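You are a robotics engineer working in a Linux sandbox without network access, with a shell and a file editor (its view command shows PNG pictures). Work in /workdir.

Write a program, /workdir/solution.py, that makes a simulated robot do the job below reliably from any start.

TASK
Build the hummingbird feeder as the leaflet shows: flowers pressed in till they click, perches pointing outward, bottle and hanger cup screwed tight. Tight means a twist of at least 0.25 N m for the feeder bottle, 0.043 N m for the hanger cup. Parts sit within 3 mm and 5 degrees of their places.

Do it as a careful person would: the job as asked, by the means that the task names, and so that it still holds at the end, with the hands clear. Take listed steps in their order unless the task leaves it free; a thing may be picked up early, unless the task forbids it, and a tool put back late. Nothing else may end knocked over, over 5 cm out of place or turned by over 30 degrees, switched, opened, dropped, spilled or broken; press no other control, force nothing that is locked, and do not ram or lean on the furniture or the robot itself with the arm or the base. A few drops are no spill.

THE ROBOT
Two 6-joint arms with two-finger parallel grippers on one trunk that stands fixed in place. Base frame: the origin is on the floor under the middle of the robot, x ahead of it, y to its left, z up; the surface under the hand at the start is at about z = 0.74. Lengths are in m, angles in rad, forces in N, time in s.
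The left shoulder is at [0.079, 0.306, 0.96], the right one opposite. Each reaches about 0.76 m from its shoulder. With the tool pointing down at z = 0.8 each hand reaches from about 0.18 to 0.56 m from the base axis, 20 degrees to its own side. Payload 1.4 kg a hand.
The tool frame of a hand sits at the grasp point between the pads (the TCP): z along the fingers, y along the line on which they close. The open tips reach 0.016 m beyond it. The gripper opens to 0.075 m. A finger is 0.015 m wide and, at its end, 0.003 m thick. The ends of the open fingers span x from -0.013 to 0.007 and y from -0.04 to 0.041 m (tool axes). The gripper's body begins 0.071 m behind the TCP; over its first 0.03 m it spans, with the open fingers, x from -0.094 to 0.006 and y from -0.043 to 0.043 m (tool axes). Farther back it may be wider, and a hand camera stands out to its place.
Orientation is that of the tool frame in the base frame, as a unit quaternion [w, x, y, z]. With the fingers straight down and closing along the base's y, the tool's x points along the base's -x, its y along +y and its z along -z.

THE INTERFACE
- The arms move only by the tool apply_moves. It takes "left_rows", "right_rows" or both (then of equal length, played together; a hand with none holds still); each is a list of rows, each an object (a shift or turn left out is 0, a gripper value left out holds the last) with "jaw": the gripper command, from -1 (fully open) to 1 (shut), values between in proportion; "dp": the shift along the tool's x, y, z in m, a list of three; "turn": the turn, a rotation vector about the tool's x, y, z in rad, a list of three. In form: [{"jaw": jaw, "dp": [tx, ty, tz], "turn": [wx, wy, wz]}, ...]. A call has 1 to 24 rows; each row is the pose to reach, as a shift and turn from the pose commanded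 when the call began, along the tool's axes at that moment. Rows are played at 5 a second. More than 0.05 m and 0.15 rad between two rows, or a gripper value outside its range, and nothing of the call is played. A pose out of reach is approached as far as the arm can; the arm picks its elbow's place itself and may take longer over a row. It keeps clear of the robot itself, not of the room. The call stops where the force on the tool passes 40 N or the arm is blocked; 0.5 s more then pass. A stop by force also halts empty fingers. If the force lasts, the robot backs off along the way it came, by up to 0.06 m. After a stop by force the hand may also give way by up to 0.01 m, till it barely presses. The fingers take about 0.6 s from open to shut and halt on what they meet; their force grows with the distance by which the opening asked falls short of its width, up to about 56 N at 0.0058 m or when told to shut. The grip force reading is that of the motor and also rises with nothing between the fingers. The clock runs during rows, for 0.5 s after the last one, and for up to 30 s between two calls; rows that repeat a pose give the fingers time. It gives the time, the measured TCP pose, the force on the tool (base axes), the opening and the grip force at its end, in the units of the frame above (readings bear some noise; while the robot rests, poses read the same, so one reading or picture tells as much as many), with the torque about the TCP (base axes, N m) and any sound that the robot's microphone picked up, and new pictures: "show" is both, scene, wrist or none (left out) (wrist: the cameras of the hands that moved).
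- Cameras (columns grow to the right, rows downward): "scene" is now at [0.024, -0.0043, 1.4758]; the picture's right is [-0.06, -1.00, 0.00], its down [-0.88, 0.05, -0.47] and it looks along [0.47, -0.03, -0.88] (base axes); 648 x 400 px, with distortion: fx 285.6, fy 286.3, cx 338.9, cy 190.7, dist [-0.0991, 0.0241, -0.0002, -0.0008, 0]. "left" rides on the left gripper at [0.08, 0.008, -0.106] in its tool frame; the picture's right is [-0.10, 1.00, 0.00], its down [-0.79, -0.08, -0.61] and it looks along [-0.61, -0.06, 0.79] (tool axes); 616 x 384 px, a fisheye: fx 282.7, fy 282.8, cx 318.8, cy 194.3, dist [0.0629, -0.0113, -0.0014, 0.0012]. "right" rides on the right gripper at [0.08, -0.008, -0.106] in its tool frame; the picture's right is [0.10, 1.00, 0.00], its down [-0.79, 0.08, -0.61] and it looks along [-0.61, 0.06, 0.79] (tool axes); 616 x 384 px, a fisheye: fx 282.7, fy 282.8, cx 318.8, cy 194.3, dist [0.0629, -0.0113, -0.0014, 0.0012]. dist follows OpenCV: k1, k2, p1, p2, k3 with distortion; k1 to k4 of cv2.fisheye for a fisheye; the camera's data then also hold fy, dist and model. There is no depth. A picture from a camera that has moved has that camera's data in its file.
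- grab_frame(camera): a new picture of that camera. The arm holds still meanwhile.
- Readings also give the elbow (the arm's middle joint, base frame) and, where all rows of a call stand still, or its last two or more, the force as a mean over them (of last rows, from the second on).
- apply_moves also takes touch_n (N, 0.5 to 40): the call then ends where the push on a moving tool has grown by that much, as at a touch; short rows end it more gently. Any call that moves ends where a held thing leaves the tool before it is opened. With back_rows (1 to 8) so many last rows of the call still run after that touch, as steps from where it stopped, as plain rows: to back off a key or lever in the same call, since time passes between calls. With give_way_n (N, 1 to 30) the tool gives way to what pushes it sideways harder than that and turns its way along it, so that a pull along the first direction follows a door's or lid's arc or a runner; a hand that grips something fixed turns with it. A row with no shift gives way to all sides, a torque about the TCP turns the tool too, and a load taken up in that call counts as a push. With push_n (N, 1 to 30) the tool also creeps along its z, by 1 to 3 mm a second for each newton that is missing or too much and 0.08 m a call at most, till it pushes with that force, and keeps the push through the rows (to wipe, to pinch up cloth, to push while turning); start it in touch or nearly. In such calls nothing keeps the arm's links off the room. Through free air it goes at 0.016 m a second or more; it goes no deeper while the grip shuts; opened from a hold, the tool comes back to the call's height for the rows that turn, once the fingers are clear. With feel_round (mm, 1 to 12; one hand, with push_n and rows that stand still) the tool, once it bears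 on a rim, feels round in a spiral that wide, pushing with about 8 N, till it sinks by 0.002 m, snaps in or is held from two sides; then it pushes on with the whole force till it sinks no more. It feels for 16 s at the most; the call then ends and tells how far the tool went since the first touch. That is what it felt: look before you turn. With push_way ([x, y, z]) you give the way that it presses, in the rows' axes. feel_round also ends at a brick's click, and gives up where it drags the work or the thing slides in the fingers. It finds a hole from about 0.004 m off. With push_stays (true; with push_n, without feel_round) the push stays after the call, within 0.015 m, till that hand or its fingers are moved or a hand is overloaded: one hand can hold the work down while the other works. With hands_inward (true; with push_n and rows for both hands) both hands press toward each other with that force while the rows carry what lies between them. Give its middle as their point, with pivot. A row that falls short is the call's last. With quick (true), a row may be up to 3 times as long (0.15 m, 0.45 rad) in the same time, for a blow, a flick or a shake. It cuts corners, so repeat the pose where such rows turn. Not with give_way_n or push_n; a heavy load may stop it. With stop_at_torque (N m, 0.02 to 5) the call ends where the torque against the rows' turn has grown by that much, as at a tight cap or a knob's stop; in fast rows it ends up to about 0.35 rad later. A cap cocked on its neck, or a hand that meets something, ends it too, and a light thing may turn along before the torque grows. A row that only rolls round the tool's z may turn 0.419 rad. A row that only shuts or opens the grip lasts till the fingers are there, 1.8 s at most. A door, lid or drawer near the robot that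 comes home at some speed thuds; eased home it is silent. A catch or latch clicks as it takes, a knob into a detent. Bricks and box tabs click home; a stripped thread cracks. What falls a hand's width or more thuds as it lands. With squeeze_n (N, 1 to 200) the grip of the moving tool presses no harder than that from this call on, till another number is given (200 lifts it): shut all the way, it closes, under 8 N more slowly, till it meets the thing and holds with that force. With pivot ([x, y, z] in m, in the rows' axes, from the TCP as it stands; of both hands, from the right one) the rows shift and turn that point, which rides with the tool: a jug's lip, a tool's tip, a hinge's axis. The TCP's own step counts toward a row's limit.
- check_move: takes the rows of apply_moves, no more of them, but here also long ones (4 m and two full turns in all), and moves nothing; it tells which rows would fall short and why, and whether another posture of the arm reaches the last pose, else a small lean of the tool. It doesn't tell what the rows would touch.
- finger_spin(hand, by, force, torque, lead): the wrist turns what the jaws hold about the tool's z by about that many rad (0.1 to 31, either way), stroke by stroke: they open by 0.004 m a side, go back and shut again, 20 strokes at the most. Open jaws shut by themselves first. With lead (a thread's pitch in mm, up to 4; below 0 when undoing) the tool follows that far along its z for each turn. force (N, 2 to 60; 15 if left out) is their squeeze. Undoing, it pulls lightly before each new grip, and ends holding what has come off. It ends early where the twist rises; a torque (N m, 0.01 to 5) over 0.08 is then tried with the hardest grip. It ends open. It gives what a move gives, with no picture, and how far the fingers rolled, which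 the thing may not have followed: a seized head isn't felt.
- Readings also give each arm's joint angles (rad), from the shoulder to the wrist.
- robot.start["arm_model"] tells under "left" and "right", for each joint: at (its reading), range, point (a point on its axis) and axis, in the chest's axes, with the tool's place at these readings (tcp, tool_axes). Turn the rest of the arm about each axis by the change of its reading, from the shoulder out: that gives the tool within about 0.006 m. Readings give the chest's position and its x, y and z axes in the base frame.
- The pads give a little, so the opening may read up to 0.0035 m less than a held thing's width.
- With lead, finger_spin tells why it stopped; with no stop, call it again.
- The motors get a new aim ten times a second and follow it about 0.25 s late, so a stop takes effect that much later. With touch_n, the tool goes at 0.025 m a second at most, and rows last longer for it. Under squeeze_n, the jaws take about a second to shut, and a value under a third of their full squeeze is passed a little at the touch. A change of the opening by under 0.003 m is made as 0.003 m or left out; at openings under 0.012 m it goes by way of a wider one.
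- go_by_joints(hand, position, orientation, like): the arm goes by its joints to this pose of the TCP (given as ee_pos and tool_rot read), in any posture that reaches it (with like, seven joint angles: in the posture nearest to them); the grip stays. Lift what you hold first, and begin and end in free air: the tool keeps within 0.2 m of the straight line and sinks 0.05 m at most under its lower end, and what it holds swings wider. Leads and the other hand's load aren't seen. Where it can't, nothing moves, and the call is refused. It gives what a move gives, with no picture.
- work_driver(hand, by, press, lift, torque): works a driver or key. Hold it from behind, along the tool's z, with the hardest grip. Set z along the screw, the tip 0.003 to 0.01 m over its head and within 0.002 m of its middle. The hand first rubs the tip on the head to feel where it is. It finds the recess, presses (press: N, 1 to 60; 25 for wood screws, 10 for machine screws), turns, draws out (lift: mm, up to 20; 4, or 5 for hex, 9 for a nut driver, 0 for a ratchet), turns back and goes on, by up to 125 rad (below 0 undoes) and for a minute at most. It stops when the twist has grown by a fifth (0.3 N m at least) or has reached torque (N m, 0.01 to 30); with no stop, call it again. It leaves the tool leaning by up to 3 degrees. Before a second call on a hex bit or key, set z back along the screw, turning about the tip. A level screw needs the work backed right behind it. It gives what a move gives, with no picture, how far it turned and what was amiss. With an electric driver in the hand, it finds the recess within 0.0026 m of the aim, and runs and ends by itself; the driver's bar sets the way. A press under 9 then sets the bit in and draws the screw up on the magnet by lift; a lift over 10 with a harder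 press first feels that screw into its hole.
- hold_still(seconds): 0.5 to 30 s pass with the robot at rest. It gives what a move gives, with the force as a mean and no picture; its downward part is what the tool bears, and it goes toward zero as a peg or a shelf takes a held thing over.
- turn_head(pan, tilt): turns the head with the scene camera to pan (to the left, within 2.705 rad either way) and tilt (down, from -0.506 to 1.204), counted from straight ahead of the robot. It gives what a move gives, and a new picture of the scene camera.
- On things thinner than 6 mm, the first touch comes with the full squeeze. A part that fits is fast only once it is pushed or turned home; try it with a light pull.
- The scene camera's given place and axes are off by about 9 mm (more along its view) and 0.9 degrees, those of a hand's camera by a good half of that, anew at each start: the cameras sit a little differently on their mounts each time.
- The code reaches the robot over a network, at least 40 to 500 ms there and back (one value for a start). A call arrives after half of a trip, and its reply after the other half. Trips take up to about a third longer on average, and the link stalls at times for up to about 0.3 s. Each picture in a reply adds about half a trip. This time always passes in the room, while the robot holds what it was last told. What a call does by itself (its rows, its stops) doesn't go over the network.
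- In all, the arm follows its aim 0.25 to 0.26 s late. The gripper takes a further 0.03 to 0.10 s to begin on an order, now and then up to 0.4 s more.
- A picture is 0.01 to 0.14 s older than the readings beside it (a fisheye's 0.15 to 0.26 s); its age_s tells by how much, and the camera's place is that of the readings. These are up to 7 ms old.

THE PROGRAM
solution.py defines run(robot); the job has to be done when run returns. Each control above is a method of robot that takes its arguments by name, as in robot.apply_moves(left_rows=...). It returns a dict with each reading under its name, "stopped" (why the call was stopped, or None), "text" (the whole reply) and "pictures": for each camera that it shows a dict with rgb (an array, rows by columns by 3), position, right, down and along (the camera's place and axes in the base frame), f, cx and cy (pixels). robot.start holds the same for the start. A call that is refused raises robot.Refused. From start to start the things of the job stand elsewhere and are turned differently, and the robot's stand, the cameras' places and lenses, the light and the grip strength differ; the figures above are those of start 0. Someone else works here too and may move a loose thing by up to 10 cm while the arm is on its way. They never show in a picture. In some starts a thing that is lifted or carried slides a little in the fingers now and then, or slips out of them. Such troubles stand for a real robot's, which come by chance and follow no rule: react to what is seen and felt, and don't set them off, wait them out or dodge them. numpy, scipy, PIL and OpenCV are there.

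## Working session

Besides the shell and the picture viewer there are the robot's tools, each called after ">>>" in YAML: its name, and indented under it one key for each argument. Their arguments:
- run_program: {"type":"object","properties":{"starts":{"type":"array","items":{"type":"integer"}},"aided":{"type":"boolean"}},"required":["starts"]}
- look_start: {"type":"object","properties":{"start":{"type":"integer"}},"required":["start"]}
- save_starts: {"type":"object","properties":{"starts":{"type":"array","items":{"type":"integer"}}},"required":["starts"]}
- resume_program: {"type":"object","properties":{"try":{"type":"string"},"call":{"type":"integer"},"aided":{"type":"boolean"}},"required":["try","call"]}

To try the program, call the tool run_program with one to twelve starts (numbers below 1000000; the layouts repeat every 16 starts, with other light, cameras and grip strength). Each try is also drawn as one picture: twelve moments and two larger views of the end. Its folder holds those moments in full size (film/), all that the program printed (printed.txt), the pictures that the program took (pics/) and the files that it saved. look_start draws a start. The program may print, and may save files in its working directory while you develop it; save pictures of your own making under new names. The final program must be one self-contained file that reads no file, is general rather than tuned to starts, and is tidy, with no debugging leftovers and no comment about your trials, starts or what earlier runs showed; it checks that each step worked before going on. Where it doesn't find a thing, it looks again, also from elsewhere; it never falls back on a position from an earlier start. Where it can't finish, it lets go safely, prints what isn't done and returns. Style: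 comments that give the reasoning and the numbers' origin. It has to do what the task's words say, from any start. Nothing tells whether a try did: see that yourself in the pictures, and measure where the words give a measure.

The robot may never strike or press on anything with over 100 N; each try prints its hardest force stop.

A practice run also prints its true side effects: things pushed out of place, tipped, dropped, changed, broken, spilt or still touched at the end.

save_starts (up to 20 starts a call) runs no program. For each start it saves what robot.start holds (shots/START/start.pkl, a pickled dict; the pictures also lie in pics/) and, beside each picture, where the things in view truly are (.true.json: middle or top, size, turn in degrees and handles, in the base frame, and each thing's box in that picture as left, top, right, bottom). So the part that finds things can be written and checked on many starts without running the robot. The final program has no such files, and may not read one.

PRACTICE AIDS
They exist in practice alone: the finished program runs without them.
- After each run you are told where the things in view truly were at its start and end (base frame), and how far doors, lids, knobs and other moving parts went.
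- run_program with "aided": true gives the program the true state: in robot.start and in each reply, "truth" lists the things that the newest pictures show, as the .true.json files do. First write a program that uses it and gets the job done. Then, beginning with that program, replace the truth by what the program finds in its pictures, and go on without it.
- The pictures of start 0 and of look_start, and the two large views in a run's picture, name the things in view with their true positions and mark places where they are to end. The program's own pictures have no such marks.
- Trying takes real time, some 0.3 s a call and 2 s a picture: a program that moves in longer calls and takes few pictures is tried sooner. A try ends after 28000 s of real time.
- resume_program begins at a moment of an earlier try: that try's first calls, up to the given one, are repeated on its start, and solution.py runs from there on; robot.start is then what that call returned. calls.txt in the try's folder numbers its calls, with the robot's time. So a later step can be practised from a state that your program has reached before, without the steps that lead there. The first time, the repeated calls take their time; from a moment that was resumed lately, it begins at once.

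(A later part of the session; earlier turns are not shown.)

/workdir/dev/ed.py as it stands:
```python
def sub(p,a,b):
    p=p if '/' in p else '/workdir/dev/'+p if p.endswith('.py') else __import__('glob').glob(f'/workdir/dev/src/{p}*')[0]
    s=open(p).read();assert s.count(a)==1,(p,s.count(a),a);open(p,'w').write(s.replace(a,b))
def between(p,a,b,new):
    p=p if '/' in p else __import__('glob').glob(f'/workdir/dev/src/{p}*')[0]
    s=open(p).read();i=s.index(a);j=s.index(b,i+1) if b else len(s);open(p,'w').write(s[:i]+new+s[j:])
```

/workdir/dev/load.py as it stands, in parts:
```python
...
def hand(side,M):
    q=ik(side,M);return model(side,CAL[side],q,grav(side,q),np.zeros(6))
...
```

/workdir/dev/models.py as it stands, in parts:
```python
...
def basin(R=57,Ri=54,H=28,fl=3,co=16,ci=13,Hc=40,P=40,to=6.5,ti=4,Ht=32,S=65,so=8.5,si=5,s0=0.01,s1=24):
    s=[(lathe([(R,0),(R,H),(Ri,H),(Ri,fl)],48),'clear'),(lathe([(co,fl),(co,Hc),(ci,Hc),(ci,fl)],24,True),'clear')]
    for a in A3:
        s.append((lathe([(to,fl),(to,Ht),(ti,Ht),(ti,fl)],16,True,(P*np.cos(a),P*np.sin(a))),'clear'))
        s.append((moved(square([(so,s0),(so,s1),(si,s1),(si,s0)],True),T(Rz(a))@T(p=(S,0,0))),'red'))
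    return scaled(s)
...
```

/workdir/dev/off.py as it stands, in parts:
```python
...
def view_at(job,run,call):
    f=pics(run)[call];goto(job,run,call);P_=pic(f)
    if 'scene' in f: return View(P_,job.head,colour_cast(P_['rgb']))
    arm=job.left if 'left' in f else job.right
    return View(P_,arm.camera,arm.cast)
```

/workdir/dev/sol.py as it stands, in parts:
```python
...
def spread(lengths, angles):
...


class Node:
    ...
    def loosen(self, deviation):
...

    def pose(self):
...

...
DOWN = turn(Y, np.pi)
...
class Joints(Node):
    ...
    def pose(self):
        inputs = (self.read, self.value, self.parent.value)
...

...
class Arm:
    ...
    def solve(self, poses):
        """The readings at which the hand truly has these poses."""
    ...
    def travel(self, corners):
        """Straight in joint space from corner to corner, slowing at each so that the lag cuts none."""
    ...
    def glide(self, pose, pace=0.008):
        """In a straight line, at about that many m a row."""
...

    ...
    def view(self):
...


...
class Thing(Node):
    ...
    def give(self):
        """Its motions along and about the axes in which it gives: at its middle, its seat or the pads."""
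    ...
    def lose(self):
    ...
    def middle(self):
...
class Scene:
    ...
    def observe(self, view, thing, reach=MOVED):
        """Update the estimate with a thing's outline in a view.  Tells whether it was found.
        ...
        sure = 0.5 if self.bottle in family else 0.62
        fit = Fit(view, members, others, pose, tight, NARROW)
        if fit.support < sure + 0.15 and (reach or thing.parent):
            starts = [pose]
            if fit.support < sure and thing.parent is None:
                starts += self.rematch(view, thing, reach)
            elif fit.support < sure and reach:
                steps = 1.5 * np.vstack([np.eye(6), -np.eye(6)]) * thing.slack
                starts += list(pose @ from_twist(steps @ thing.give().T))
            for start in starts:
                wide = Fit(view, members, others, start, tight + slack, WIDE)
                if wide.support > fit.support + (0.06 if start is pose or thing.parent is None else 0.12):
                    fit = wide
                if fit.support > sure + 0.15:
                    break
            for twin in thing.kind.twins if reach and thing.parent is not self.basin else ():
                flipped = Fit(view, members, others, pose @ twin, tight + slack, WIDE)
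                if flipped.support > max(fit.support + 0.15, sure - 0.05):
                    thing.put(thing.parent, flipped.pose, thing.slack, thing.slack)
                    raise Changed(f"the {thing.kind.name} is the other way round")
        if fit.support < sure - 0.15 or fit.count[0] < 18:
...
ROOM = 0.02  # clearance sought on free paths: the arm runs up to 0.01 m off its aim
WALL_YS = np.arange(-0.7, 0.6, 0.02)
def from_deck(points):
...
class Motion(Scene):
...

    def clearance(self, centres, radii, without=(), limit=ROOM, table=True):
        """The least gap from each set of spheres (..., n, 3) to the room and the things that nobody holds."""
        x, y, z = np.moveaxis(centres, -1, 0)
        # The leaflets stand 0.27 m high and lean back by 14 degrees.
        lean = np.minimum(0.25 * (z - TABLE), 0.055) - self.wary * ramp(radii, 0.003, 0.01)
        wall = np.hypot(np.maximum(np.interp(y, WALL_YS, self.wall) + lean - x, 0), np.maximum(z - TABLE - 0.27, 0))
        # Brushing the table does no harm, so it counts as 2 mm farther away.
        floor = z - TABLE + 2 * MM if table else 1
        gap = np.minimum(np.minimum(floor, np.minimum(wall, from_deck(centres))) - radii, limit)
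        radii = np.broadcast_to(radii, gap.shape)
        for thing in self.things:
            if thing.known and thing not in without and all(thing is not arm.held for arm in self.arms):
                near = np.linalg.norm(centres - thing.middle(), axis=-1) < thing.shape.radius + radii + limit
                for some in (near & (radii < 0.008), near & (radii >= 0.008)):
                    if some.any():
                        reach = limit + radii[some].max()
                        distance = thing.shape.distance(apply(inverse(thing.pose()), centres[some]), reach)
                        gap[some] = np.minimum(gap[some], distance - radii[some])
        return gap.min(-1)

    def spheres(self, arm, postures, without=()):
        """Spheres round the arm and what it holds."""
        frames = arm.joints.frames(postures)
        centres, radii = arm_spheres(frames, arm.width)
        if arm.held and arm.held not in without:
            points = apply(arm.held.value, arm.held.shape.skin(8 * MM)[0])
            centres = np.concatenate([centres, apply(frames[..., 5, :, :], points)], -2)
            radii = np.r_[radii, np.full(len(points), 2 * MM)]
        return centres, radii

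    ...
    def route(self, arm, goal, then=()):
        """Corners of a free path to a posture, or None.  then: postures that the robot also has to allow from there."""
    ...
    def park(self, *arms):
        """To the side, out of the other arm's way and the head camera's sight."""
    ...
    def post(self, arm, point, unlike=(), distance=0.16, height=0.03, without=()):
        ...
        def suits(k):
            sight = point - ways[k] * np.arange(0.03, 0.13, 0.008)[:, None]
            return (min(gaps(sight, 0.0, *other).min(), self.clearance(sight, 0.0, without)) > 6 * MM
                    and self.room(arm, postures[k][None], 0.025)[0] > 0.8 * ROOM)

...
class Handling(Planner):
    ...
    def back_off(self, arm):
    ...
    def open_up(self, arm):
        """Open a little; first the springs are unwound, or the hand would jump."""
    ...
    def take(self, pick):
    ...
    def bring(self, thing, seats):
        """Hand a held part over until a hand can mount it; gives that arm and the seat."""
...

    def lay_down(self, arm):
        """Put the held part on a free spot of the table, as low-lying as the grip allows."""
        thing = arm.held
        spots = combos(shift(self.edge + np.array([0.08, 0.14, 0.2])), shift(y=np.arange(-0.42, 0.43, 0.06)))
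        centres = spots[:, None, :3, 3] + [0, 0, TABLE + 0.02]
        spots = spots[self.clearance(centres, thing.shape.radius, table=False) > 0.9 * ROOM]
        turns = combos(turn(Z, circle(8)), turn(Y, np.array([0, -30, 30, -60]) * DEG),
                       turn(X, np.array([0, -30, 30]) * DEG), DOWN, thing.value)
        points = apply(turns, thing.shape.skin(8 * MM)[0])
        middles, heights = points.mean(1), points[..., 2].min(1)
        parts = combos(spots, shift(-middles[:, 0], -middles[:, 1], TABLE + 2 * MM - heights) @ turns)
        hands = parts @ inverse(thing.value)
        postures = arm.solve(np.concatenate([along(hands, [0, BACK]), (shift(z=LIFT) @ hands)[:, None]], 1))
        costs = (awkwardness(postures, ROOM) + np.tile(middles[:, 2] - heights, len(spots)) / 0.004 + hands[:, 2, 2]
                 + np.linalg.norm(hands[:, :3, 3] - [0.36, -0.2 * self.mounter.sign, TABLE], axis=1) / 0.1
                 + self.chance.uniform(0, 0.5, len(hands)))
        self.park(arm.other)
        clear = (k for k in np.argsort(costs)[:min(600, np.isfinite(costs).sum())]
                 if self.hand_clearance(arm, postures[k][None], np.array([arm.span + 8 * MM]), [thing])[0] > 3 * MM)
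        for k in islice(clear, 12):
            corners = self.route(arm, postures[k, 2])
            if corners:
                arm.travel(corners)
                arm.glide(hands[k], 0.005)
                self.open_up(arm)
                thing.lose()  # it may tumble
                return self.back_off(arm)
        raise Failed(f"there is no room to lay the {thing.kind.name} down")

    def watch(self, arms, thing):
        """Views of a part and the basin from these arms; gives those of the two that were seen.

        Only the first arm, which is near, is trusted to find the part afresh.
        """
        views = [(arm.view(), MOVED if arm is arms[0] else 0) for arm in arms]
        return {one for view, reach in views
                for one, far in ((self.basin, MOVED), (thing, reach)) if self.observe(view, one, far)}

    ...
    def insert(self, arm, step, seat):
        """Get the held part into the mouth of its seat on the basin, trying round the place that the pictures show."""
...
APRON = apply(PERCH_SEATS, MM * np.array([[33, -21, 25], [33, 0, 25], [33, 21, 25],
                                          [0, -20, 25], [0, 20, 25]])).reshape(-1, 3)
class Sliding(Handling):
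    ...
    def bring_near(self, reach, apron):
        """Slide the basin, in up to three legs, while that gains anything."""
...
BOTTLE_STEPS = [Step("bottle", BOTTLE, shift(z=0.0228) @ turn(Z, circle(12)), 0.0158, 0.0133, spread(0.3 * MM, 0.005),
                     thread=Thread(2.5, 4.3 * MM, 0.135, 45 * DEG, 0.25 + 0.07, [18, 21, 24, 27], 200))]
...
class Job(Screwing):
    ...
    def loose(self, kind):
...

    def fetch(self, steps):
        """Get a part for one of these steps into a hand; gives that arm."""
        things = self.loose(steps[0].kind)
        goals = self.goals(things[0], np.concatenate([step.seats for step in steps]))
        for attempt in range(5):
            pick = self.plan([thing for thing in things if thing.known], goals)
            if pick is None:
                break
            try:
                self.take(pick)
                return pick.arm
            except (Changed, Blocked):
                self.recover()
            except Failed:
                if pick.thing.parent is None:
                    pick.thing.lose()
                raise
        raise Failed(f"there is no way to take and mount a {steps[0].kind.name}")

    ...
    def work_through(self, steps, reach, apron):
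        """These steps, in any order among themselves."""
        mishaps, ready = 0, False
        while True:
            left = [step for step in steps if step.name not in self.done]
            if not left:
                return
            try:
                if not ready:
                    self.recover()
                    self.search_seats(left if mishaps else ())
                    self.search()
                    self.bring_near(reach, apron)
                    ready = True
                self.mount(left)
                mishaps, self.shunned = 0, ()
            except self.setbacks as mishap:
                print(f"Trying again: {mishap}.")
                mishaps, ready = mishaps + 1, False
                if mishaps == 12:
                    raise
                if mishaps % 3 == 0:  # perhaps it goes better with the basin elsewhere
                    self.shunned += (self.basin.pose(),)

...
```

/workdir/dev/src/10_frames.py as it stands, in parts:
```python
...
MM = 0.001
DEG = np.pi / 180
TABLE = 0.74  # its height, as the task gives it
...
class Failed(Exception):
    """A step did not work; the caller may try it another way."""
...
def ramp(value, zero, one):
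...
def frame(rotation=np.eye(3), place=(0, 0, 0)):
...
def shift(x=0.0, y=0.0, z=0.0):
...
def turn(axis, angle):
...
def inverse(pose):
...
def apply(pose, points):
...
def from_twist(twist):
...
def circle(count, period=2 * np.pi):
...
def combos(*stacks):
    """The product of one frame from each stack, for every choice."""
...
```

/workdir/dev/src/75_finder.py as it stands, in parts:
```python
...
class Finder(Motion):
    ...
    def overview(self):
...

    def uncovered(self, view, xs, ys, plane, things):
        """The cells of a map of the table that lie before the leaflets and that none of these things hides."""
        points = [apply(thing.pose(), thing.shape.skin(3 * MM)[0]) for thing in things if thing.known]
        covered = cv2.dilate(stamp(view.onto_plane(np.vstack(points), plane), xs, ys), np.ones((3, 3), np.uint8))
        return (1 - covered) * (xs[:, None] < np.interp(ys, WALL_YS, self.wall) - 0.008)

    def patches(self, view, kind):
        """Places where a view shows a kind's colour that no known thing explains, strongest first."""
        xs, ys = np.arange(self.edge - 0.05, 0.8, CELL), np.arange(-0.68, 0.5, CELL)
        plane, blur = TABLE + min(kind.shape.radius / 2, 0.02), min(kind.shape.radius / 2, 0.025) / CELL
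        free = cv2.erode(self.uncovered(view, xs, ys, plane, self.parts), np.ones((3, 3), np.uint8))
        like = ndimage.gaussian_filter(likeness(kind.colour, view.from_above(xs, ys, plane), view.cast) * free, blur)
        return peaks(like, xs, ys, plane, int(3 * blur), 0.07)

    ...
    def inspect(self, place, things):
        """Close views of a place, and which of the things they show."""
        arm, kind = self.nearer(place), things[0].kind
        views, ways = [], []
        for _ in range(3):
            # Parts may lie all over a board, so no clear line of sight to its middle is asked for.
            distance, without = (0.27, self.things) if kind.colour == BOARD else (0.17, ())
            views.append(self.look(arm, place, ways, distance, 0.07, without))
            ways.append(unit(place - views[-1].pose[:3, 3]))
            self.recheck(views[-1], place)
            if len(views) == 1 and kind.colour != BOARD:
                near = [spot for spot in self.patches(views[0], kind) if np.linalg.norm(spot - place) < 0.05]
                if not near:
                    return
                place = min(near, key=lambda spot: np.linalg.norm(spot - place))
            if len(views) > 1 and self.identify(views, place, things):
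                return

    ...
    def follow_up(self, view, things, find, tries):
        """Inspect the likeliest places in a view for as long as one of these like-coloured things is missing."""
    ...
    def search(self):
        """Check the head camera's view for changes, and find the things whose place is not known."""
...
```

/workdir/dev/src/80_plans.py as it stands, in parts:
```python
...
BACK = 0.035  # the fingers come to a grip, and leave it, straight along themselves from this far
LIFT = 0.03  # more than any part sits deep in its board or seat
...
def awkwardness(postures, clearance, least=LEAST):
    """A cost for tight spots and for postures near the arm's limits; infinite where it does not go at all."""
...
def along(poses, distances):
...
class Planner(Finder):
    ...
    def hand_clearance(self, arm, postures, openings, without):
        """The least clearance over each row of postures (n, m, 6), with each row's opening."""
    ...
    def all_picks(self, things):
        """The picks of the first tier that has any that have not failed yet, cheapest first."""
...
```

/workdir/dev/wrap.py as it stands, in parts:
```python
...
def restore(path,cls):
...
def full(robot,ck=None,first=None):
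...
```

View /workdir/tmp/a.png

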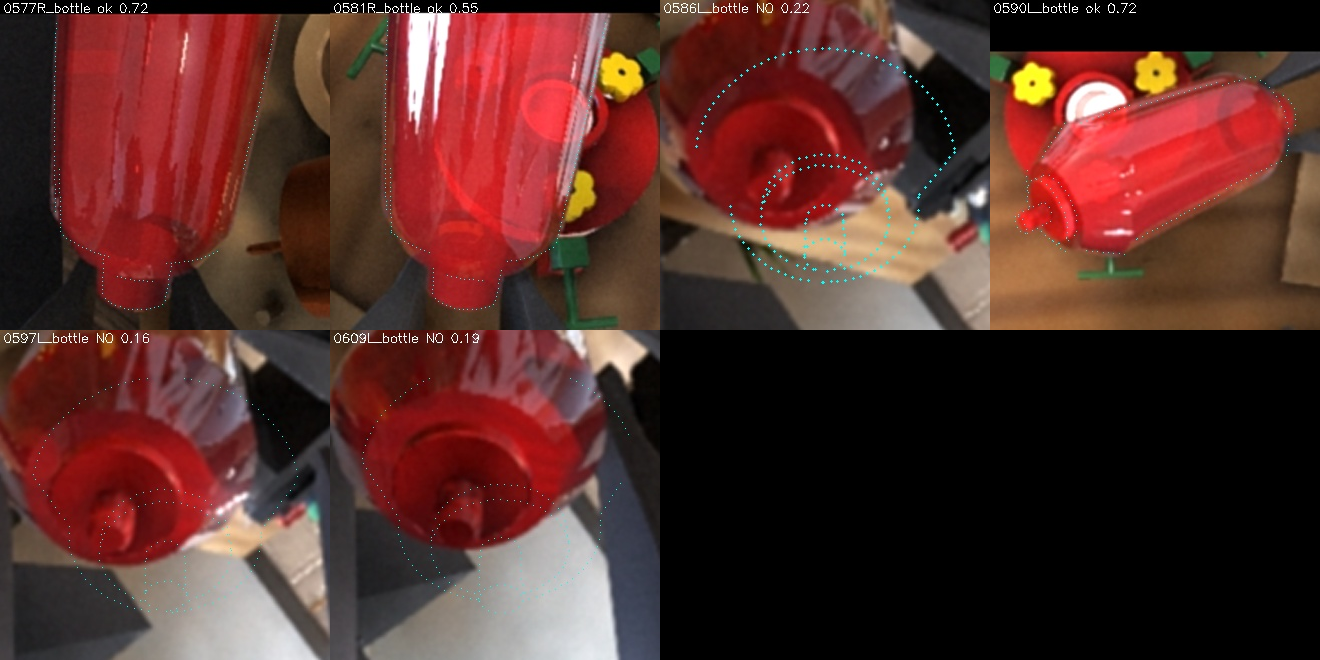

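```bash
cd /workdir/dev; cp -r src ../tmp/src_049; cat ed.py; cat wrap.py; sed -n 1,128p src/10_frames.py | grep -E "^def |^[A-Z]|^from|^import"
```

```text
def sub(p,a,b):
    p=p if '/' in p else '/workdir/dev/'+p if p.endswith('.py') else __import__('glob').glob(f'/workdir/dev/src/{p}*')[0]
    s=open(p).read();assert s.count(a)==1,(p,s.count(a),a);open(p,'w').write(s.replace(a,b))
def between(p,a,b,new):
    p=p if '/' in p else __import__('glob').glob(f'/workdir/dev/src/{p}*')[0]
    s=open(p).read();i=s.index(a);j=s.index(b,i+1) if b else len(s);open(p,'w').write(s[:i]+new+s[j:])
"""dev wrapper: logging, overlays, checkpoints"""
import sys,os,time,pickle,traceback,importlib
sys.path.insert(0,'/workdir/dev')
import build, numpy as np, cv2
import sol
from sol import *
np.set_printoptions(precision=3,suppress=True,linewidth=200)
LOG=open('log.txt','a')
TIM=open('times.txt','a')
def log(*a): print(*a,file=LOG,flush=True)
class Proxy:
    def __init__(s,r): s.r=r;s.n=0;s.start=r.start;s.Refused=r.Refused;s.last=r.start;s.t=0
    def __getattr__(s,k):
        f=getattr(s.r,k)
        def g(**kw):
            s.n+=1;t0=time.time();ts=s.t
            try: r=f(**kw)
            except s.r.Refused as e:
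                log(f'[{s.n}] REFUSED',k,e);raise
            if 'time_s' in r: s.t=r['time_s'];s.last=r
            print(s.n,k,len(kw.get('left_rows',kw.get('right_rows',()))),'%.2f %.2f %.1f'%(s.t-ts,time.time()-t0,t0),'/'.join(reversed([fr.name for fr in traceback.extract_stack() if fr.filename.endswith('sol.py')])),file=TIM,flush=True)
            extra=[l for l in r.get('text','').split('\n') if l and not l.startswith(('time_s','left_','right_','stops so far','chest','head pan','left joints','right joints'))]
            if k!='grab_frame' and not (k=='check_move' and 'short' not in r['text']) and (extra or r.get('stopped')): log(f'[{s.n}] {k}:',' | '.join(extra)[:400])
            return r
        return g
P=None;JOB=None
def overlay(view,bodies_own,others,z=None,size=330):
    U=[view.project(view.outline(sh,p,others+bodies_own)[0]) for sh,p in bodies_own]
    U=np.vstack(U)
    if len(U)<3: U=np.array([[0,0],[600,380.]])
    c=(U.min(0)+U.max(0))/2;h=max(np.ptp(U,axis=0).max()/2+14,25);z=size/2/h
    M=np.array([[z,0,size/2-z*c[0]],[0,z,size/2-z*c[1]]])
    im=cv2.warpAffine(np.clip(view.image*1.25,0,255).astype(np.uint8)[:,:,::-1],M,(size,size),flags=cv2.INTER_CUBIC)
    for p in (U@M[:,:2].T+M[:,2]).round().astype(int): cv2.circle(im,tuple(p.tolist()),0,(255,255,0),2 if z>2.5 else 1)
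    return im
def save(name,im,text=''):
    os.makedirs('ov',exist_ok=True);cv2.putText(im,f'{name} {text}',(3,12),0,.42,(255,255,255),1);cv2.imwrite(f'ov/{name}.jpg',im)
def nm(t): return t.kind.name.split()[-1 if t.kind is CUP else 0]+(str(JOB.things.index(t)) if t.kind in(FLOWER,PERCH) else 'B' if t.kind.colour==BOARD else '')
def ps(M): return '(%.1f %.1f %.1f | yaw %.1f tilt %.1f)'%(*(M[:3,3]*1e3-[0,0,740]),np.degrees(np.arctan2(M[1,0],M[0,0])),np.degrees(np.arccos(np.clip(M[2,2],-1,1))))
def tw(t): return '[%.1f %.1f %.1f mm %.1f %.1f %.1f deg]'%(*(t[:3]*1e3),*np.degrees(t[3:]))
FITS=[]
_fi=Fit.__init__
def fi(s,*a): _fi(s,*a);FITS.append(s)
Fit.__init__=fi
def cam(view): return 'S' if view.camera is JOB.head else 'L' if view.camera is JOB.left.camera else 'R'
_ob=Scene.observe
def ob(s,view,thing,reach=0.13):
    FITS.clear();before=inverse(view.camera.pose())@thing.pose();v0=thing.value;t=time.time()
    ok=_ob(s,view,thing,reach)
    after=inverse(view.camera.pose())@thing.pose();d=to_twist(inverse(before)@after)
    sup=' '.join('%.2f'%f.support for f in FITS)
    log(f'[{P.n}] obs {cam(view)} {nm(thing)} {"ok" if ok else "NO"} sup {sup} n {FITS[0].count[1]:.0f} rel {tw(d)} own {np.linalg.norm(v0[:3,3]-thing.value[:3,3])*1e3:.1f} {time.time()-t:.1f}s')
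    if reach or not ok:
        fam=s.family(thing);save(f'{P.n:04d}{cam(view)}_{nm(thing)}',overlay(view,[(m.shape,m.pose()) for m in fam],s.bodies(fam)),('ok ' if ok else 'NO ')+'%.2f'%max(f.support for f in FITS))
    return ok
Scene.observe=ob
_sf=Scene.see_fingers
def sf(s,arm,view):
    FITS.clear();b=arm.camera.value;ok=_sf(s,arm,view)
    log(f'[{P.n}] fingers {cam(view)} sup {max(f.support for f in FITS):.2f} cam {tw(to_twist(inverse(b)@arm.camera.value))}')
    save(f'{P.n:04d}{cam(view)}_fingers',overlay(view,[(fingers_shape(arm.width),arm.pose())],[]));return ok
Scene.see_fingers=sf
J=[]
_ju=Scene.judge
def ju(s,*a):
    r=_ju(s,*a);J.append(r[0]);return r
Scene.judge=ju
_id=Scene.identify
def idn(s,views,place,things):
    J.clear();t=time.time();th=_id(s,views,place,things)
    log(f'[{P.n}] IDENT at {place[:2]} ->',nm(th)+ps(th.pose()) if th else None,np.round(sorted(J)[::-1][:6],2),f'{time.time()-t:.1f}s')
    for k,v in enumerate(views[-2:]):
        if th: save(f'{P.n:04d}id{k}_{nm(th)}',overlay(v,[(th.shape,th.pose())],s.bodies([th])),'%.2f'%max(J))
        else: save(f'{P.n:04d}id{k}_none',overlay(v,[(things[0].shape,shift(*place))],[]),'%.2f'%max(J))
    return th
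Scene.identify=idn
REC=open('rec.pkl','ab')
_up=Scene.update
def up(s,view,nodes,fit):
    if view.camera is not s.head:
        arm=s.left if view.camera is s.left.camera else s.right;own=adjoint(fit.measured[0]);H=own.T@fit.terms[0][0]@own
        pickle.dump(dict(n=P.n,side=arm.side,q=arm.q,aim=arm.aim,play=arm.joints.play,width=arm.width,thing=nm(nodes[0]) if isinstance(nodes[0],Thing) else 'fingers',
            rel=inverse(view.pose)@fit.pose,H=H,sup=fit.support,world=fit.pose,mount=arm.camera.value,parent=nodes[0].parent is not None),REC);REC.flush()
    _up(s,view,nodes,fit)
Scene.update=up
_F=Failed.__init__
def finit(s,*a):
    _F(s,*a);log(f'[{P.n if P else 0}] FAILED',*a)
    if JOB is not None and isinstance(P,Proxy): os.makedirs('ck',exist_ok=True);dump()
def dump(): Pk(open(f'ck/{P.n}.pkl','wb')).dump({k:v for k,v in JOB.__dict__.items() if k not in('calibrate','choices','setbacks')})
Failed.__init__=finit
class Pk(pickle.Pickler):
    def persistent_id(s,o):
        if isinstance(o,Proxy): return 'robot'
        return IDS.get(id(o))
class Un(pickle.Unpickler):
    def persistent_load(s,k): return P if k=='robot' else OBJ[k]
OBJ={k:v for k,v in vars(sol).items() if isinstance(v,Kind) or k.startswith('SLACK')}
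OBJ.update({f'B{(i+1)%3}':b for i,b in enumerate(BOARDS)});OBJ.update({k+'.shape':v.shape for k,v in list(OBJ.items()) if isinstance(v,Kind)})
IDS={id(v):k for k,v in OBJ.items()}
def checkpoint(tag):
    os.makedirs('ck',exist_ok=True);dump();log(f'[{P.n}] CHECKPOINT {tag} t={P.t:.0f} cpu={time.process_time():.0f}')
def restore(path,cls):
    global JOB
    JOB=cls.__new__(cls);JOB.__dict__.update(Un(open(path,'rb')).load())
    for t in JOB.things: t.failed=[f for f in getattr(t,'failed',[]) if isinstance(f,Pick)]
    for a in JOB.arms:
        if not hasattr(a,"force"): a.force=np.zeros(3);a.twist=0.
        if not hasattr(a,"grip"): a.grip=None
    if not hasattr(JOB,'parts'): JOB.parts=JOB.things[:10];JOB.boards=JOB.things[10:]
    if not hasattr(JOB,'mounter'): JOB.mounter=JOB.left
    JOB.left.other,JOB.right.other=JOB.right,JOB.left
    JOB.setbacks=Failed,getattr(P,'Refused',Failed)
    if not hasattr(JOB,'silent'): JOB.silent=[]
    for t in JOB.things: t.turned=getattr(t,'turned',0.)
    return JOB
def begin(robot,cls,resume=None):
    global P,JOB
    P=Proxy(robot)
    if resume:
        P.n=int(os.path.basename(resume)[:-4]);return restore(resume,cls)
    JOB=cls(P);JOB.setbacks=JOB.setbacks[:2];return JOB
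def state():
    for t in JOB.things:
        if t.known: log('  ',nm(t),ps(t.pose()),'mid',t.middle())
        else: log('  ',nm(t),'unknown')

_se=Arm.settle
def se(s,held,target,allowed,tries=4):
    n=P.n;m0=to_twist(inverse(s.pose()@held)@target);ok=_se(s,held,target,allowed,tries)
    ok=abs(to_twist(inverse(s.pose()@held)@target)/allowed).max()<1
    log(f'[{P.n}] settle {s.side[0]} {"ok" if ok else "NO"} {P.n-n} {tw(m0)} -> {tw(to_twist(inverse(s.pose()@held)@target))}');return ok
Arm.settle=se
def traced(cls,name,before=None,after=None):
    f=getattr(cls,name)
    def g(s,*a,**k):
        if before: log(f'[{P.n}] >{name}',before(s,*a,**k))
        r=f(s,*a,**k)
        if after: log(f'[{P.n}] <{name}',after(s,r,*a,**k))
        return r
    setattr(cls,name,g)
def gr(t,k):
    g=t.kind.grips;return f'k{k} w{g.widths[k]*1e3:.0f} at {g.poses[k][:3,3]*1e3} z {g.poses[k][:3,2]}'
traced(Handling,'grasp',lambda s,p:f'{p.arm.side} {nm(p.thing)} {ps(p.thing.pose())} {gr(p.thing,p.index)} open {p.opening*1e3:.0f} tilt {np.degrees(np.arccos(-(p.thing.pose()@p.grip)[2,2])):.0f} c {p.cost:.1f}')
traced(Handling,'take',None,lambda s,r,p:(checkpoint('held0'),f'width {p.arm.width*1e3:.1f} grip off {tw(to_twist(p.thing.value@p.grip))}')[1])
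traced(Handling,'hand_over',lambda s,a,k,p:f'{a.side} {gr(a.held,k)} at {ps(a.read_pose(p))}',lambda s,r,a,k,p:f'width {a.other.width*1e3:.1f} grip off {tw(to_twist(a.other.held.value@a.other.held.kind.grips.poses[k]))}')
traced(Handling,'insert',lambda s,a,step,seat:f'{a.side} seat {seat[:3,3]*1e3} basin {ps(s.basin.pose())}')
traced(Handling,'watch',None,lambda s,r,arms,t:f'{len(r)}/{len(arms)} in base {ps(shift(z=.74)@inverse(s.basin.pose())@t.pose())} sd {tw(np.sqrt(np.abs(np.diag(s.doubt(t,s.basin)))))} F {arms and arms[0].force[2]}')
traced(Arm,'press',None,lambda s,r,p,f:f'{f} z {s.pose()[2,3]*1e3-740:.1f} F {P.last[s.side+"_force"]} w {s.width*1e3:.1f}')
FR=open('fr.pkl','ab')
_pl=Arm.play
def pl(s,aims,**o):
    q0,a0=s.q,s.aim
    try: _pl(s,aims,**o)
    finally: pickle.dump(dict(n=P.n,side=s.side,q0=q0,a0=a0,aims=np.array(aims),q=s.q,held=s.held and s.held.kind.name,F=P.last[s.side+'_force'],M=P.last[s.side+'_moment']),FR);FR.flush()
Arm.play=pl
traced(Handling,'lay_down',lambda s,a:f'{a.side} {nm(a.held)}')
traced(Job,'mount',None,lambda s,r,st:checkpoint('mounted '+list(s.done)[-1]))
traced(Job,'fetch',None,lambda s,r,st:checkpoint('held '+nm(r.held)))
traced(Sliding,'plan_slide',None,lambda s,r,reach,ap:f'{ps(s.basin.pose())} unease {s.unease(s.basin.pose()[None],reach,ap)[0]:.1f} edge {s.edge:.3f} '+(f'-> {ps(r[1][-1])} {s.unease(r[1][-1:],reach,ap)[0]:.1f}' if r else 'none'))

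traced(Arm,'take_aim',lambda s:f'{s.side} lag {((s.aim-s.q-s.lead(0))*1e3).round(0)} F {s.force}')
traced(Arm,'load',None,lambda s,r:f'{r}')
traced(Screwing,'sweep',None,lambda s,r,a,h:f'{np.degrees(r)} at {h*1e3:.1f}')
traced(Screwing,'turn_down',None,lambda s,r,a,ang,push:f'{np.degrees(ang):.0f} -> {np.degrees(r):.1f} push {push:.0f} z {s.height_of(a)*1e3:.1f} F {a.force} Mz {a.twist} w {a.width*1e3:.1f}')
traced(Screwing,'screw',lambda s,a,t,st:(checkpoint('screw '+nm(t)),f'{a.side} basin {ps(s.basin.pose())}')[1],lambda s,r,a,t,st:f'{r} turned {np.degrees(t.turned):.0f}')
traced(Job,'work_through',lambda s,st,*a:(checkpoint('stage '+st[0].name),'')[1])
traced(Planner,'plan',None,lambda s,r,*a:'' if r else 'NONE')
traced(Motion,'route',None,lambda s,r,a,*k:f'{a.side} '+('NONE' if r is None else f'{len(r)}')) if 0 else 0
_ip=Job.in_place
def ip(s,t,st):
    a,h,g=s.off_seat(t,st);log(f'[{P.n}] in_place {st.name} aside {a*1e3:.1f} height {h*1e3:.1f} angle {np.degrees(g):.1f}');return _ip(s,t,st)
Job.in_place=ip
def full(robot,ck=None,first=None):
    t0=time.time();job=begin(robot,Job,ck)
    try:
        try:
            if first: first(job)
            if ck: job.calibrate=lambda:None
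            job.build()
        except Failed as m: print('Giving up',m)
        job.__dict__.pop('calibrate',None)
        job.stand_clear()
    except Exception:
        log(traceback.format_exc());print('EXC')
    state();print('undone',[s.name for s in STEPS if s.name not in job.done],f'real {time.time()-t0:.0f} cpu {time.process_time():.0f}')

traced(Handling,'plunge',None,lambda s,r,a,st,seat:f'aim {(seat[:3,3]*1e3).round(1)} at {(s.over(a.held,seat)*1e3).round(1)} mouth {st.mouth*1e3:.1f} F {a.force}')
The arms' readings are off by millimetres and degrees, the fits are below a millimetre.  So every
Lengths are in m, except that shapes are drawn in mm.  Costs are pure numbers that only rank choices:
from collections import namedtuple
from contextlib import suppress
from itertools import islice
import cv2
import numpy as np
from scipy import fft, ndimage
from scipy.spatial import Delaunay, cKDTree
from scipy.spatial.transform import Rotation
MM = 0.001
DEG = np.pi / 180
TABLE = 0.74  # its height, as the task gives it
X, Y, Z = np.eye(3)
def unit(v):
def ramp(value, zero, one):
def frame(rotation=np.eye(3), place=(0, 0, 0)):
def shift(x=0.0, y=0.0, z=0.0):
def turn(axis, angle):
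def inverse(pose):
def apply(pose, points):
def to_twist(pose):
def from_twist(twist):
def adjoint(pose):
def angle_between(a, b):
def distance_between(a, b):
def heading(pose):
def facing(direction):
def circle(count, period=2 * np.pi):
def combos(*stacks):
def all_turns(directions, rolls, period=2 * np.pi):
```

```bash
cd /workdir/dev; cat > ../tmp/e1.py <<'E'
import sys; sys.path.insert(0,'/workdir/dev')
from ed import *
sub('60','''                starts += list(pose @ from_twist(steps @ thing.give().T))
''','''                starts += list(pose @ from_twist(steps @ thing.give().T))
                if fit.support < sure - 0.2 and thing.parent is not self.basin:  # a long part's free end swings far
                    across = thing.shape.radius * np.array([0, 0.1, -0.1, 0.2, -0.2])
                    starts += list(view.pose @ combos(shift(across), shift(y=across))[1:] @ inverse(view.pose) @ pose)
''')
between('70','    def clearance(','    def spheres(','''    def wall_at(self, y):
        return np.interp(y, WALL_YS, self.wall)

    def clearance(self, centres, radii, without=(), limit=ROOM, table=True):
        """The least gap from each set of spheres (..., n, 3) to the room and the things that nobody holds."""
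        x, y, z = np.moveaxis(centres, -1, 0)
        # The leaflets stand 0.27 m high and lean back by 14 degrees.
        lean = np.minimum(0.25 * (z - TABLE), 0.055) - self.wary * ramp(radii, 0.003, 0.01)
        wall = np.hypot(np.maximum(self.wall_at(y) + lean - x, 0), np.maximum(z - TABLE - 0.27, 0))
        # Brushing the table does no harm, so it counts as 2 mm farther away.
        floor = z - TABLE + 2 * MM if table else 1
        return np.minimum((np.minimum(floor, wall) - radii).min(-1), self.from_things(centres, radii, without, limit))

    def from_things(self, centres, radii, without, limit=ROOM):
        gap = np.minimum(from_deck(centres) - radii, limit)
        radii = np.broadcast_to(radii, gap.shape)
        for thing in self.things:
            if thing.known and thing not in without and all(thing is not arm.held for arm in self.arms):
                near = np.linalg.norm(centres - thing.middle(), axis=-1) < thing.shape.radius + radii + limit
                for some in (near & (radii < 0.008), near & (radii >= 0.008)):
                    if some.any():
                        reach = limit + radii[some].max()
                        distance = thing.shape.distance(apply(inverse(thing.pose()), centres[some]), reach)
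                        gap[some] = np.minimum(gap[some], distance - radii[some])
        return gap.min(-1)

''')
sub('70','self.clearance(sight, 0.0, without)','self.from_things(sight, 0.0, without)')
sub('75','''    def uncovered(self, view, xs, ys, plane, things):
        """The cells of a map of the table that lie before the leaflets and that none of these things hides."""''','''    def uncovered(self, view, xs, ys, plane, things, behind=-0.008):
        """The cells of a map of the table, up to this far behind the leaflets' feet, that none of the things hides."""''')
sub('75','(xs[:, None] < np.interp(ys, WALL_YS, self.wall) - 0.008)','(xs[:, None] < self.wall_at(ys) + behind)')
sub('75','''    def patches(self, view, kind):''','''    def patches(self, view, kind, behind=-0.008):''')
sub('75','self.uncovered(view, xs, ys, plane, self.parts), np.ones','self.uncovered(view, xs, ys, plane, self.parts, behind), np.ones')
sub('75','''                near = [spot for spot in self.patches(views[0], kind) if np.linalg.norm(spot - place) < 0.05]
''','''                spots = self.patches(views[0], kind, max(place[0] + 0.03 - self.wall_at(place[1]), -0.008))
                near = [spot for spot in spots if np.linalg.norm(spot - place) < 0.05]
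''')
s=open('/workdir/dev/src/75_finder.py').read().rstrip('\n')
open('/workdir/dev/src/75_finder.py','w').write(s+'''

    def search_stands(self, things):
        """A dropped part may have bounced into the open back of a leaflet's stand; a hand then has room there too.

        This comes last, because the leaflets show pictures of the parts.
        """
        missing = [thing for thing in things if not thing.known]
        if missing:
            self.follow_up(self.overview(), missing, lambda view, kind: self.patches(view, kind, 0.09), 5)
        for x, y, _ in (thing.middle() for thing in missing if thing.known):
            near = abs(WALL_YS - y) < 0.09
            self.wall[near] = np.maximum(self.wall[near], x + 0.04)


''')
between('85','    def lay_down(','    def watch(','''    def exposure(self, places, radius):
        """A cost for laying a part where it could tumble off the table, or be in the way at the basin."""
        # The table reaches at least as far to the left as what stands on it.
        end = max(thing.middle()[1] + thing.shape.radius for thing in self.things if thing.known and not thing.parent)
        apart = np.linalg.norm(places[:, :2] - self.basin.middle()[:2], axis=1) - self.basin.shape.radius
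        return 15 * ramp(np.min([places[:, 0] - self.edge, end - places[:, 1], apart], 0) - radius, 0.07, -0.02)

    def lay_down(self, arm):
        """Put the held part on a free spot of the table, as low-lying as the grip allows."""
        thing = arm.held
        skin, radius = thing.shape.skin(8 * MM)[0], thing.shape.radius
        spots = combos(shift(self.edge + np.array([0.08, 0.12, 0.16, 0.2])), shift(y=np.arange(-0.42, 0.43, 0.04)))
        centres = spots[:, None, :3, 3] + [0, 0, TABLE + 0.02]
        spots = spots[self.clearance(centres, min(radius, 0.03), table=False) > 0.9 * ROOM]
        tilts = combos(turn(Y, np.array([0, -30, 30, -60]) * DEG), turn(X, np.array([0, -30, 30]) * DEG), DOWN)
        turns = combos(turn(Z, circle(8)), np.vstack([tilts, frame(arm.pose()[None, :3, :3])]), thing.value)
        points = apply(turns, skin)
        middles, heights = points.mean(1), points[..., 2].min(1)
        parts = combos(spots, shift(-middles[:, 0], -middles[:, 1], TABLE + 2 * MM - heights) @ turns)
        hands = parts @ inverse(thing.value)
        postures = arm.solve(np.concatenate([along(hands, [0, BACK]), (shift(z=LIFT) @ hands)[:, None]], 1))
        costs = (self.exposure(spots[:, :3, 3], radius)[:, None] + (middles[:, 2] - heights) / 0.004).ravel()
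        costs += (awkwardness(postures, ROOM) + hands[:, 2, 2] + self.chance.uniform(0, 0.5, len(hands))
                  + np.linalg.norm(hands[:, :3, 3] - [0.36, -0.2 * self.mounter.sign, TABLE], axis=1) / 0.1)
        ranked = np.argsort(costs)[:min(3000, np.isfinite(costs).sum())]
        ranked = ranked[self.clearance(apply(parts[ranked], skin[::3]), 0.0, table=False) > 0.9 * ROOM][:600]
        self.park(arm.other)
        clear = (k for k in ranked
                 if self.hand_clearance(arm, postures[k][None], np.array([arm.span + 8 * MM]), [thing])[0] > 3 * MM)
        for k in islice(clear, 12):
            corners = self.route(arm, postures[k, 2])
            if corners:
                arm.travel(corners)
                arm.glide(hands[k], 0.005)
                self.open_up(arm)
                thing.lose()  # it may tumble
                return self.back_off(arm)
        raise Failed(f"there is no room to lay the {thing.kind.name} down")

''')
sub('90','''    def fetch(self, steps):''','''    def clear_way(self, things):
        """Lay a part down elsewhere that lies against the basin, or against one of these things."""
        points = np.vstack([apply(self.basin.pose(), APRON)]
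                           + [apply(thing.pose(), thing.shape.skin(8 * MM)[0]) for thing in things if thing.known])
        hindering = [part for part in self.parts[1:] if part.known and not part.parent and part not in things
                     and part.shape.distance(apply(inverse(part.pose()), points), ROOM).min() < 0.9 * ROOM]
        for pick in self.all_picks(hindering)[:1]:
            self.take(pick)
            self.lay_down(pick.arm)
            self.search()

    def fetch(self, steps):''')
sub('90','''                    self.search()
                    self.bring_near(reach, apron)
''','''                    self.search()
                    if mishaps % 3 == 2:
                        self.search_stands(self.loose(steps[0].kind))
                        self.clear_way(self.loose(steps[0].kind))
                    self.bring_near(reach, apron)
''')
E
python3 ../tmp/e1.py; awk 'length>120' src/*.py; grep -n "def frame" -A8 src/10_frames.py; grep -n "def combos" -A8 src/10_frames.py; grep -n "def ramp" -A4 src/10_frames.py; tail -c 200 ../tmp/src_049/75_finder.py | od -c | tail -3; head -c 100 src/80_plans.py; cat build.py
cat > /workdir/tmp/y2.py <<'E'
import sys; sys.path.insert(0,'/workdir/dev')
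from off import *
run='/workdir/runs/049_start104'
job=restore(run+'/ck/577.pkl',Job);th=job.bottle;job.wary=.008
top=lambda:(apply(th.pose(),np.array([0,0,.13]))[0]*1e3).round(1)
for c in (581,586,597):
    v=view_at(job,run,c);a=top();t0=time.time();print(c,job.observe(v,th),a,top(),['%.2f'%f.support for f in FITS],time.time()-t0)
    if c==581: job.right.hand.loosen(spread(2.5 * MM, 0.015))
E
cd /workdir/tmp/m; OMP_NUM_THREADS=1 python3 ../y2.py
```

```text
50:def frame(rotation=np.eye(3), place=(0, 0, 0)):
51-    rotation, place = np.asarray(rotation), np.asarray(place)
52-    out = np.zeros(np.broadcast_shapes(rotation.shape[:-2], place.shape[:-1]) + (4, 4))
53-    out[..., :3, :3], out[..., :3, 3], out[..., 3, 3] = rotation, place, 1
54-    return out
55-
56-
57-def shift(x=0.0, y=0.0, z=0.0):
58-    return frame(place=np.stack(np.broadcast_arrays(x, y, z), -1))
114:def combos(*stacks):
115-    """The product of one frame from each stack, for every choice."""
116-    out = np.eye(4)[None]
117-    for stack in stacks:
118-        out = (out[:, None] @ np.reshape(stack, (1, -1, 4, 4))).reshape(-1, 4, 4)
119-    return out
120-
121-
122-def all_turns(directions, rolls, period=2 * np.pi):
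46:def ramp(value, zero, one):
47-    return np.clip((value - zero) / (one - zero), 0, 1)
48-
49-
50-def frame(rotation=np.eye(3), place=(0, 0, 0)):
0000260  \n                                                            
0000300       r   e   t   u   r   n  \n
0000310
# ---------------------------------------------------------------- choosing grips

BACK = 0.035  # timport glob,os
def source(): return ''.join(open(f).read() for f in sorted(glob.glob('/workdir/dev/src/*.py'))).rstrip()+'\n'
def build():
    s=source();p='/workdir/dev/sol.py'
    if not os.path.exists(p) or open(p).read()!=s: open(p,'w').write(s)
build()
581 True [298.6  -5.5 905.2] [297.   -3.6 900.5] ['0.49', '0.52', '0.52', '0.38', '0.63', '0.61', '0.50', '0.21', '0.51', '0.56', '0.48', '0.48', '0.57', '0.25', '0.44'] 0.6858773231506348
586 True [297.   -3.6 900.5] [298.5   0.3 892. ] ['0.15', '0.17', '0.12', '0.25', '0.39', '0.15', '0.05', '0.07', '0.28', '0.11', '0.09', '0.24', '0.12', '0.03', '0.12', '0.66', '0.13'] 0.8260602951049805
597 True [296.5  -0.9 896.6] [296.9  -3.5 888.1] ['0.10', '0.23', '0.13', '0.42', '0.46', '0.19', '0.01', '0.10', '0.59', '0.17', '0.11', '0.44', '0.10', '0.02', '0.07', '0.53', '0.06', '0.24', '0.14', '0.06', '0.28', '0.11', '0.17', '0.17', '0.13', '0.57', '0.09', '0.13', '0.07', '0.04', '0.13', '0.00', '0.14', '0.14', '0.14', '0.11', '0.02', '0.15', '0.13'] 1.9864528179168701
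```

```bash
cd /workdir/dev; cat > build.py <<'E'
import glob,os
def source(): return '\n\n\n'.join(open(f).read().strip('\n') for f in sorted(glob.glob('/workdir/dev/src/*.py')))+'\n'
def build():
    s=source();p='/workdir/dev/sol.py'
    if not os.path.exists(p) or open(p).read()!=s: open(p,'w').write(s)
build()
E
python3 build.py; python3 undef.py sol.py; cat > /workdir/solution.py <<'E'
import sys; sys.path.insert(0,'/workdir/dev')
from wrap import *
CK={'101':'049_start101/ck/489','107':'049_start107/ck/591','104':'049_start104/ck/577'}
def run(robot):
    s=os.getcwd().split('start')[-1]
    def first(job):
        if s=='104':
            arm=job.right;th=job.bottle
            seats=BOTTLE_STEPS[0].seats
            a,seat=job.bring(th,seats)
            job.lay_down(a)
    full(robot,f'/workdir/runs/{CK[s]}.pkl',first)
E
```

```text
undefined {} {}
unused []
```

>>> resume_program:
  try: "049_start101"
  call: 489

```text
start 101: the program ran to its end; ended at 1672 s after 482 calls; force stops 0; side effects: none; picture: runs/050_start101/film.png
truly, at the start (base frame, m): feeder basin middle [0.417, -0.17, 0.76], turned -90.0 degrees; feeder cover middle [0.274, 0.066, 0.749], turned 124.0 degrees; feeder perch middle [0.44, -0.293, 0.75], turned -40.0 degrees; feeder perch middle [0.389, -0.544, 0.747], turned 87.0 degrees; feeder perch middle [0.485, -0.41, 0.751], turned 160.0 degrees; feeder flower middle [0.274, -0.065, 0.752], turned -139.0 degrees; feeder flower middle [0.498, 0.204, 0.752], turned -34.0 degrees; feeder flower middle [0.386, 0.08, 0.752], turned 31.0 degrees; feeder bottle middle [0.29, -0.201, 0.768], turned 42.0 degrees; hanger cup middle [0.261, -0.406, 0.763], turned -107.0 degrees; bottle rack middle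 [0.33, -0.36, 0.755], turned -90.0 degrees; perch board middle [0.455, -0.43, 0.755], turned -90.0 degrees; flower board middle [0.465, 0.119, 0.752], turned -85.0 degrees; feeder leaflet middle [0.629, 0.05, 0.873], turned -90.0 degrees; water filter leaflet middle [0.631, -0.39, 0.873], turned 90.0 degrees
truly, at the end (base frame, m): feeder basin middle [0.382, -0.146, 0.76], turned -140.0 degrees; feeder cover middle [0.387, -0.152, 0.775], turned 100.0 degrees; feeder perch middle [0.36, -0.228, 0.761], turned -110.0 degrees; feeder perch middle [0.467, -0.138, 0.761], turned 11.0 degrees; feeder perch middle [0.335, -0.09, 0.761], turned 130.0 degrees; feeder flower middle [0.362, -0.121, 0.772], turned 100.0 degrees; feeder flower middle [0.427, -0.145, 0.772], turned -173.0 degrees; feeder flower middle [0.374, -0.19, 0.772], turned 161.0 degrees; feeder bottle middle [0.387, -0.152, 0.837], turned 7.0 degrees; hanger cup middle [0.387, -0.152, 0.929], turned 130.0 degrees; bottle rack middle [0.33, -0.36, 0.755], turned -90.0 degrees; perch board middle [0.455, -0.43, 0.755], turned -90.0 degrees; water filter leaflet middle [0.631, -0.39, 0.873], turned 90.0 degrees; new diaphragm middle [0.36, -0.83, 0.749], turned -90.0 degrees
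Trying again: there is no way to take and mount a perch.
Trying again: there is no way to take and mount a perch.
Trying again: the right arm stopped: stopped in row 15 (right hand): the held thing left the tool; the commanded pose is now the measured one.
undone [] real 1231 cpu 117
```

>>> resume_program:
  try: "049_start107"
  call: 591

```text
start 107: the program ran to its end; ended at 2080 s after 643 calls; force stops 0; side effects: none; picture: runs/051_start107/film.png
truly, at the start (base frame, m): feeder basin middle [0.425, 0.039, 0.76], turned -79.0 degrees; feeder cover middle [0.338, 0.229, 0.749], turned 70.0 degrees; feeder perch middle [0.464, -0.422, 0.747], turned -174.0 degrees; feeder perch middle [0.42, -0.168, 0.765], turned 72.0 degrees; feeder perch middle [0.231, -0.102, 0.747], turned 139.0 degrees; feeder flower middle [0.365, 0.338, 0.752], turned 27.0 degrees; feeder flower middle [0.307, 0.109, 0.752], turned 20.0 degrees; feeder flower middle [0.276, 0.053, 0.752], turned 66.0 degrees; feeder bottle middle [0.252, -0.2, 0.768], turned -107.0 degrees; hanger cup middle [0.296, -0.292, 0.763], turned -121.0 degrees; bottle rack middle [0.33, -0.16, 0.755], turned -90.0 degrees; flower board middle [0.46, 0.29, 0.752], turned -90.0 degrees; perch board middle [0.454, -0.233, 0.755], turned -89.0 degrees; feeder leaflet middle [0.638, 0.257, 0.873], turned -90.0 degrees; water filter leaflet middle [0.631, -0.19, 0.873], turned 90.0 degrees
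truly, at the end (base frame, m): feeder basin middle [0.365, 0.056, 0.76], turned -139.0 degrees; feeder cover middle [0.371, 0.051, 0.775], turned -19.0 degrees; feeder perch middle [0.45, 0.066, 0.761], turned 11.0 degrees; feeder perch middle [0.345, -0.027, 0.761], turned -109.0 degrees; feeder perch middle [0.317, 0.111, 0.761], turned 131.0 degrees; feeder flower middle [0.41, 0.058, 0.772], turned -109.0 degrees; feeder flower middle [0.344, 0.08, 0.772], turned -20.0 degrees; feeder flower middle [0.358, 0.012, 0.772], turned -79.0 degrees; feeder bottle middle [0.371, 0.05, 0.837], turned -1.0 degrees; hanger cup middle [0.371, 0.05, 0.929], turned 104.0 degrees; new diaphragm middle [0.36, -0.63, 0.749], turned -90.0 degrees; flower board middle [0.46, 0.29, 0.752], turned -90.0 degrees; perch board middle [0.454, -0.233, 0.755], turned -89.0 degrees; bottle rack middle [0.33, -0.16, 0.755], turned -90.0 degrees; valve leaflet middle [0.629, -0.63, 0.873], turned -90.0 degrees; valve bonnet middle [0.41, -0.85, 0.832], turned -90.0 degrees
Trying again: there is no way to take and mount a perch.
Trying again: there is no way to take and mount a perch.
undone [] real 1423 cpu 82
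```

>>> resume_program:
  try: "049_start104"
  call: 577

```text
start 104: the program ran to its end; ended at 2115 s after 529 calls; force stops 0; side effects: none; picture: runs/052_start104/film.png
truly, at the start (base frame, m): feeder basin middle [0.36, 0.009, 0.76], turned -95.0 degrees; feeder cover middle [0.265, 0.178, 0.749], turned -83.0 degrees; feeder perch middle [0.396, -0.25, 0.763], turned -15.0 degrees; feeder perch middle [0.255, -0.398, 0.747], turned 49.0 degrees; feeder perch middle [0.387, -0.17, 0.763], turned -13.0 degrees; feeder flower middle [0.283, 0.27, 0.752], turned 92.0 degrees; feeder flower middle [0.336, 0.201, 0.752], turned 170.0 degrees; feeder flower middle [0.187, 0.082, 0.752], turned 134.0 degrees; feeder bottle middle [0.184, -0.175, 0.768], turned -1.0 degrees; hanger cup middle [0.259, -0.213, 0.771], turned 122.0 degrees; bottle rack middle [0.25, -0.21, 0.755], turned -100.0 degrees; perch board middle [0.404, -0.266, 0.755], turned -78.0 degrees; water filter leaflet middle [0.581, -0.24, 0.873], turned 90.0 degrees; flower board middle [0.385, 0.239, 0.752], turned -95.0 degrees; feeder leaflet middle [0.564, 0.2, 0.873], turned -92.0 degrees
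truly, at the end (base frame, m): feeder basin middle [0.341, -0.01, 0.76], turned -179.0 degrees; feeder cover middle [0.341, -0.019, 0.775], turned 61.0 degrees; feeder perch middle [0.339, 0.063, 0.761], turned 91.0 degrees; feeder perch middle [0.271, -0.06, 0.761], turned -149.0 degrees; feeder perch middle [0.412, -0.057, 0.761], turned -29.0 degrees; feeder flower middle [0.376, -0.037, 0.772], turned 122.0 degrees; feeder flower middle [0.34, 0.022, 0.772], turned 61.0 degrees; feeder flower middle [0.306, -0.039, 0.772], turned 1.0 degrees; feeder bottle middle [0.341, -0.018, 0.837], turned 110.0 degrees; hanger cup middle [0.341, -0.018, 0.929], turned -62.0 degrees; new diaphragm middle [0.31, -0.68, 0.749], turned -90.0 degrees; perch board middle [0.406, -0.265, 0.755], turned -78.0 degrees; bottle rack middle [0.243, -0.203, 0.755], turned -106.0 degrees; flower board middle [0.385, 0.239, 0.752], turned -95.0 degrees; valve leaflet middle [0.579, -0.68, 0.873], turned -90.0 degrees; water filter leaflet middle [0.581, -0.24, 0.873], turned 90.0 degrees
undone [] real 1424 cpu 73
```

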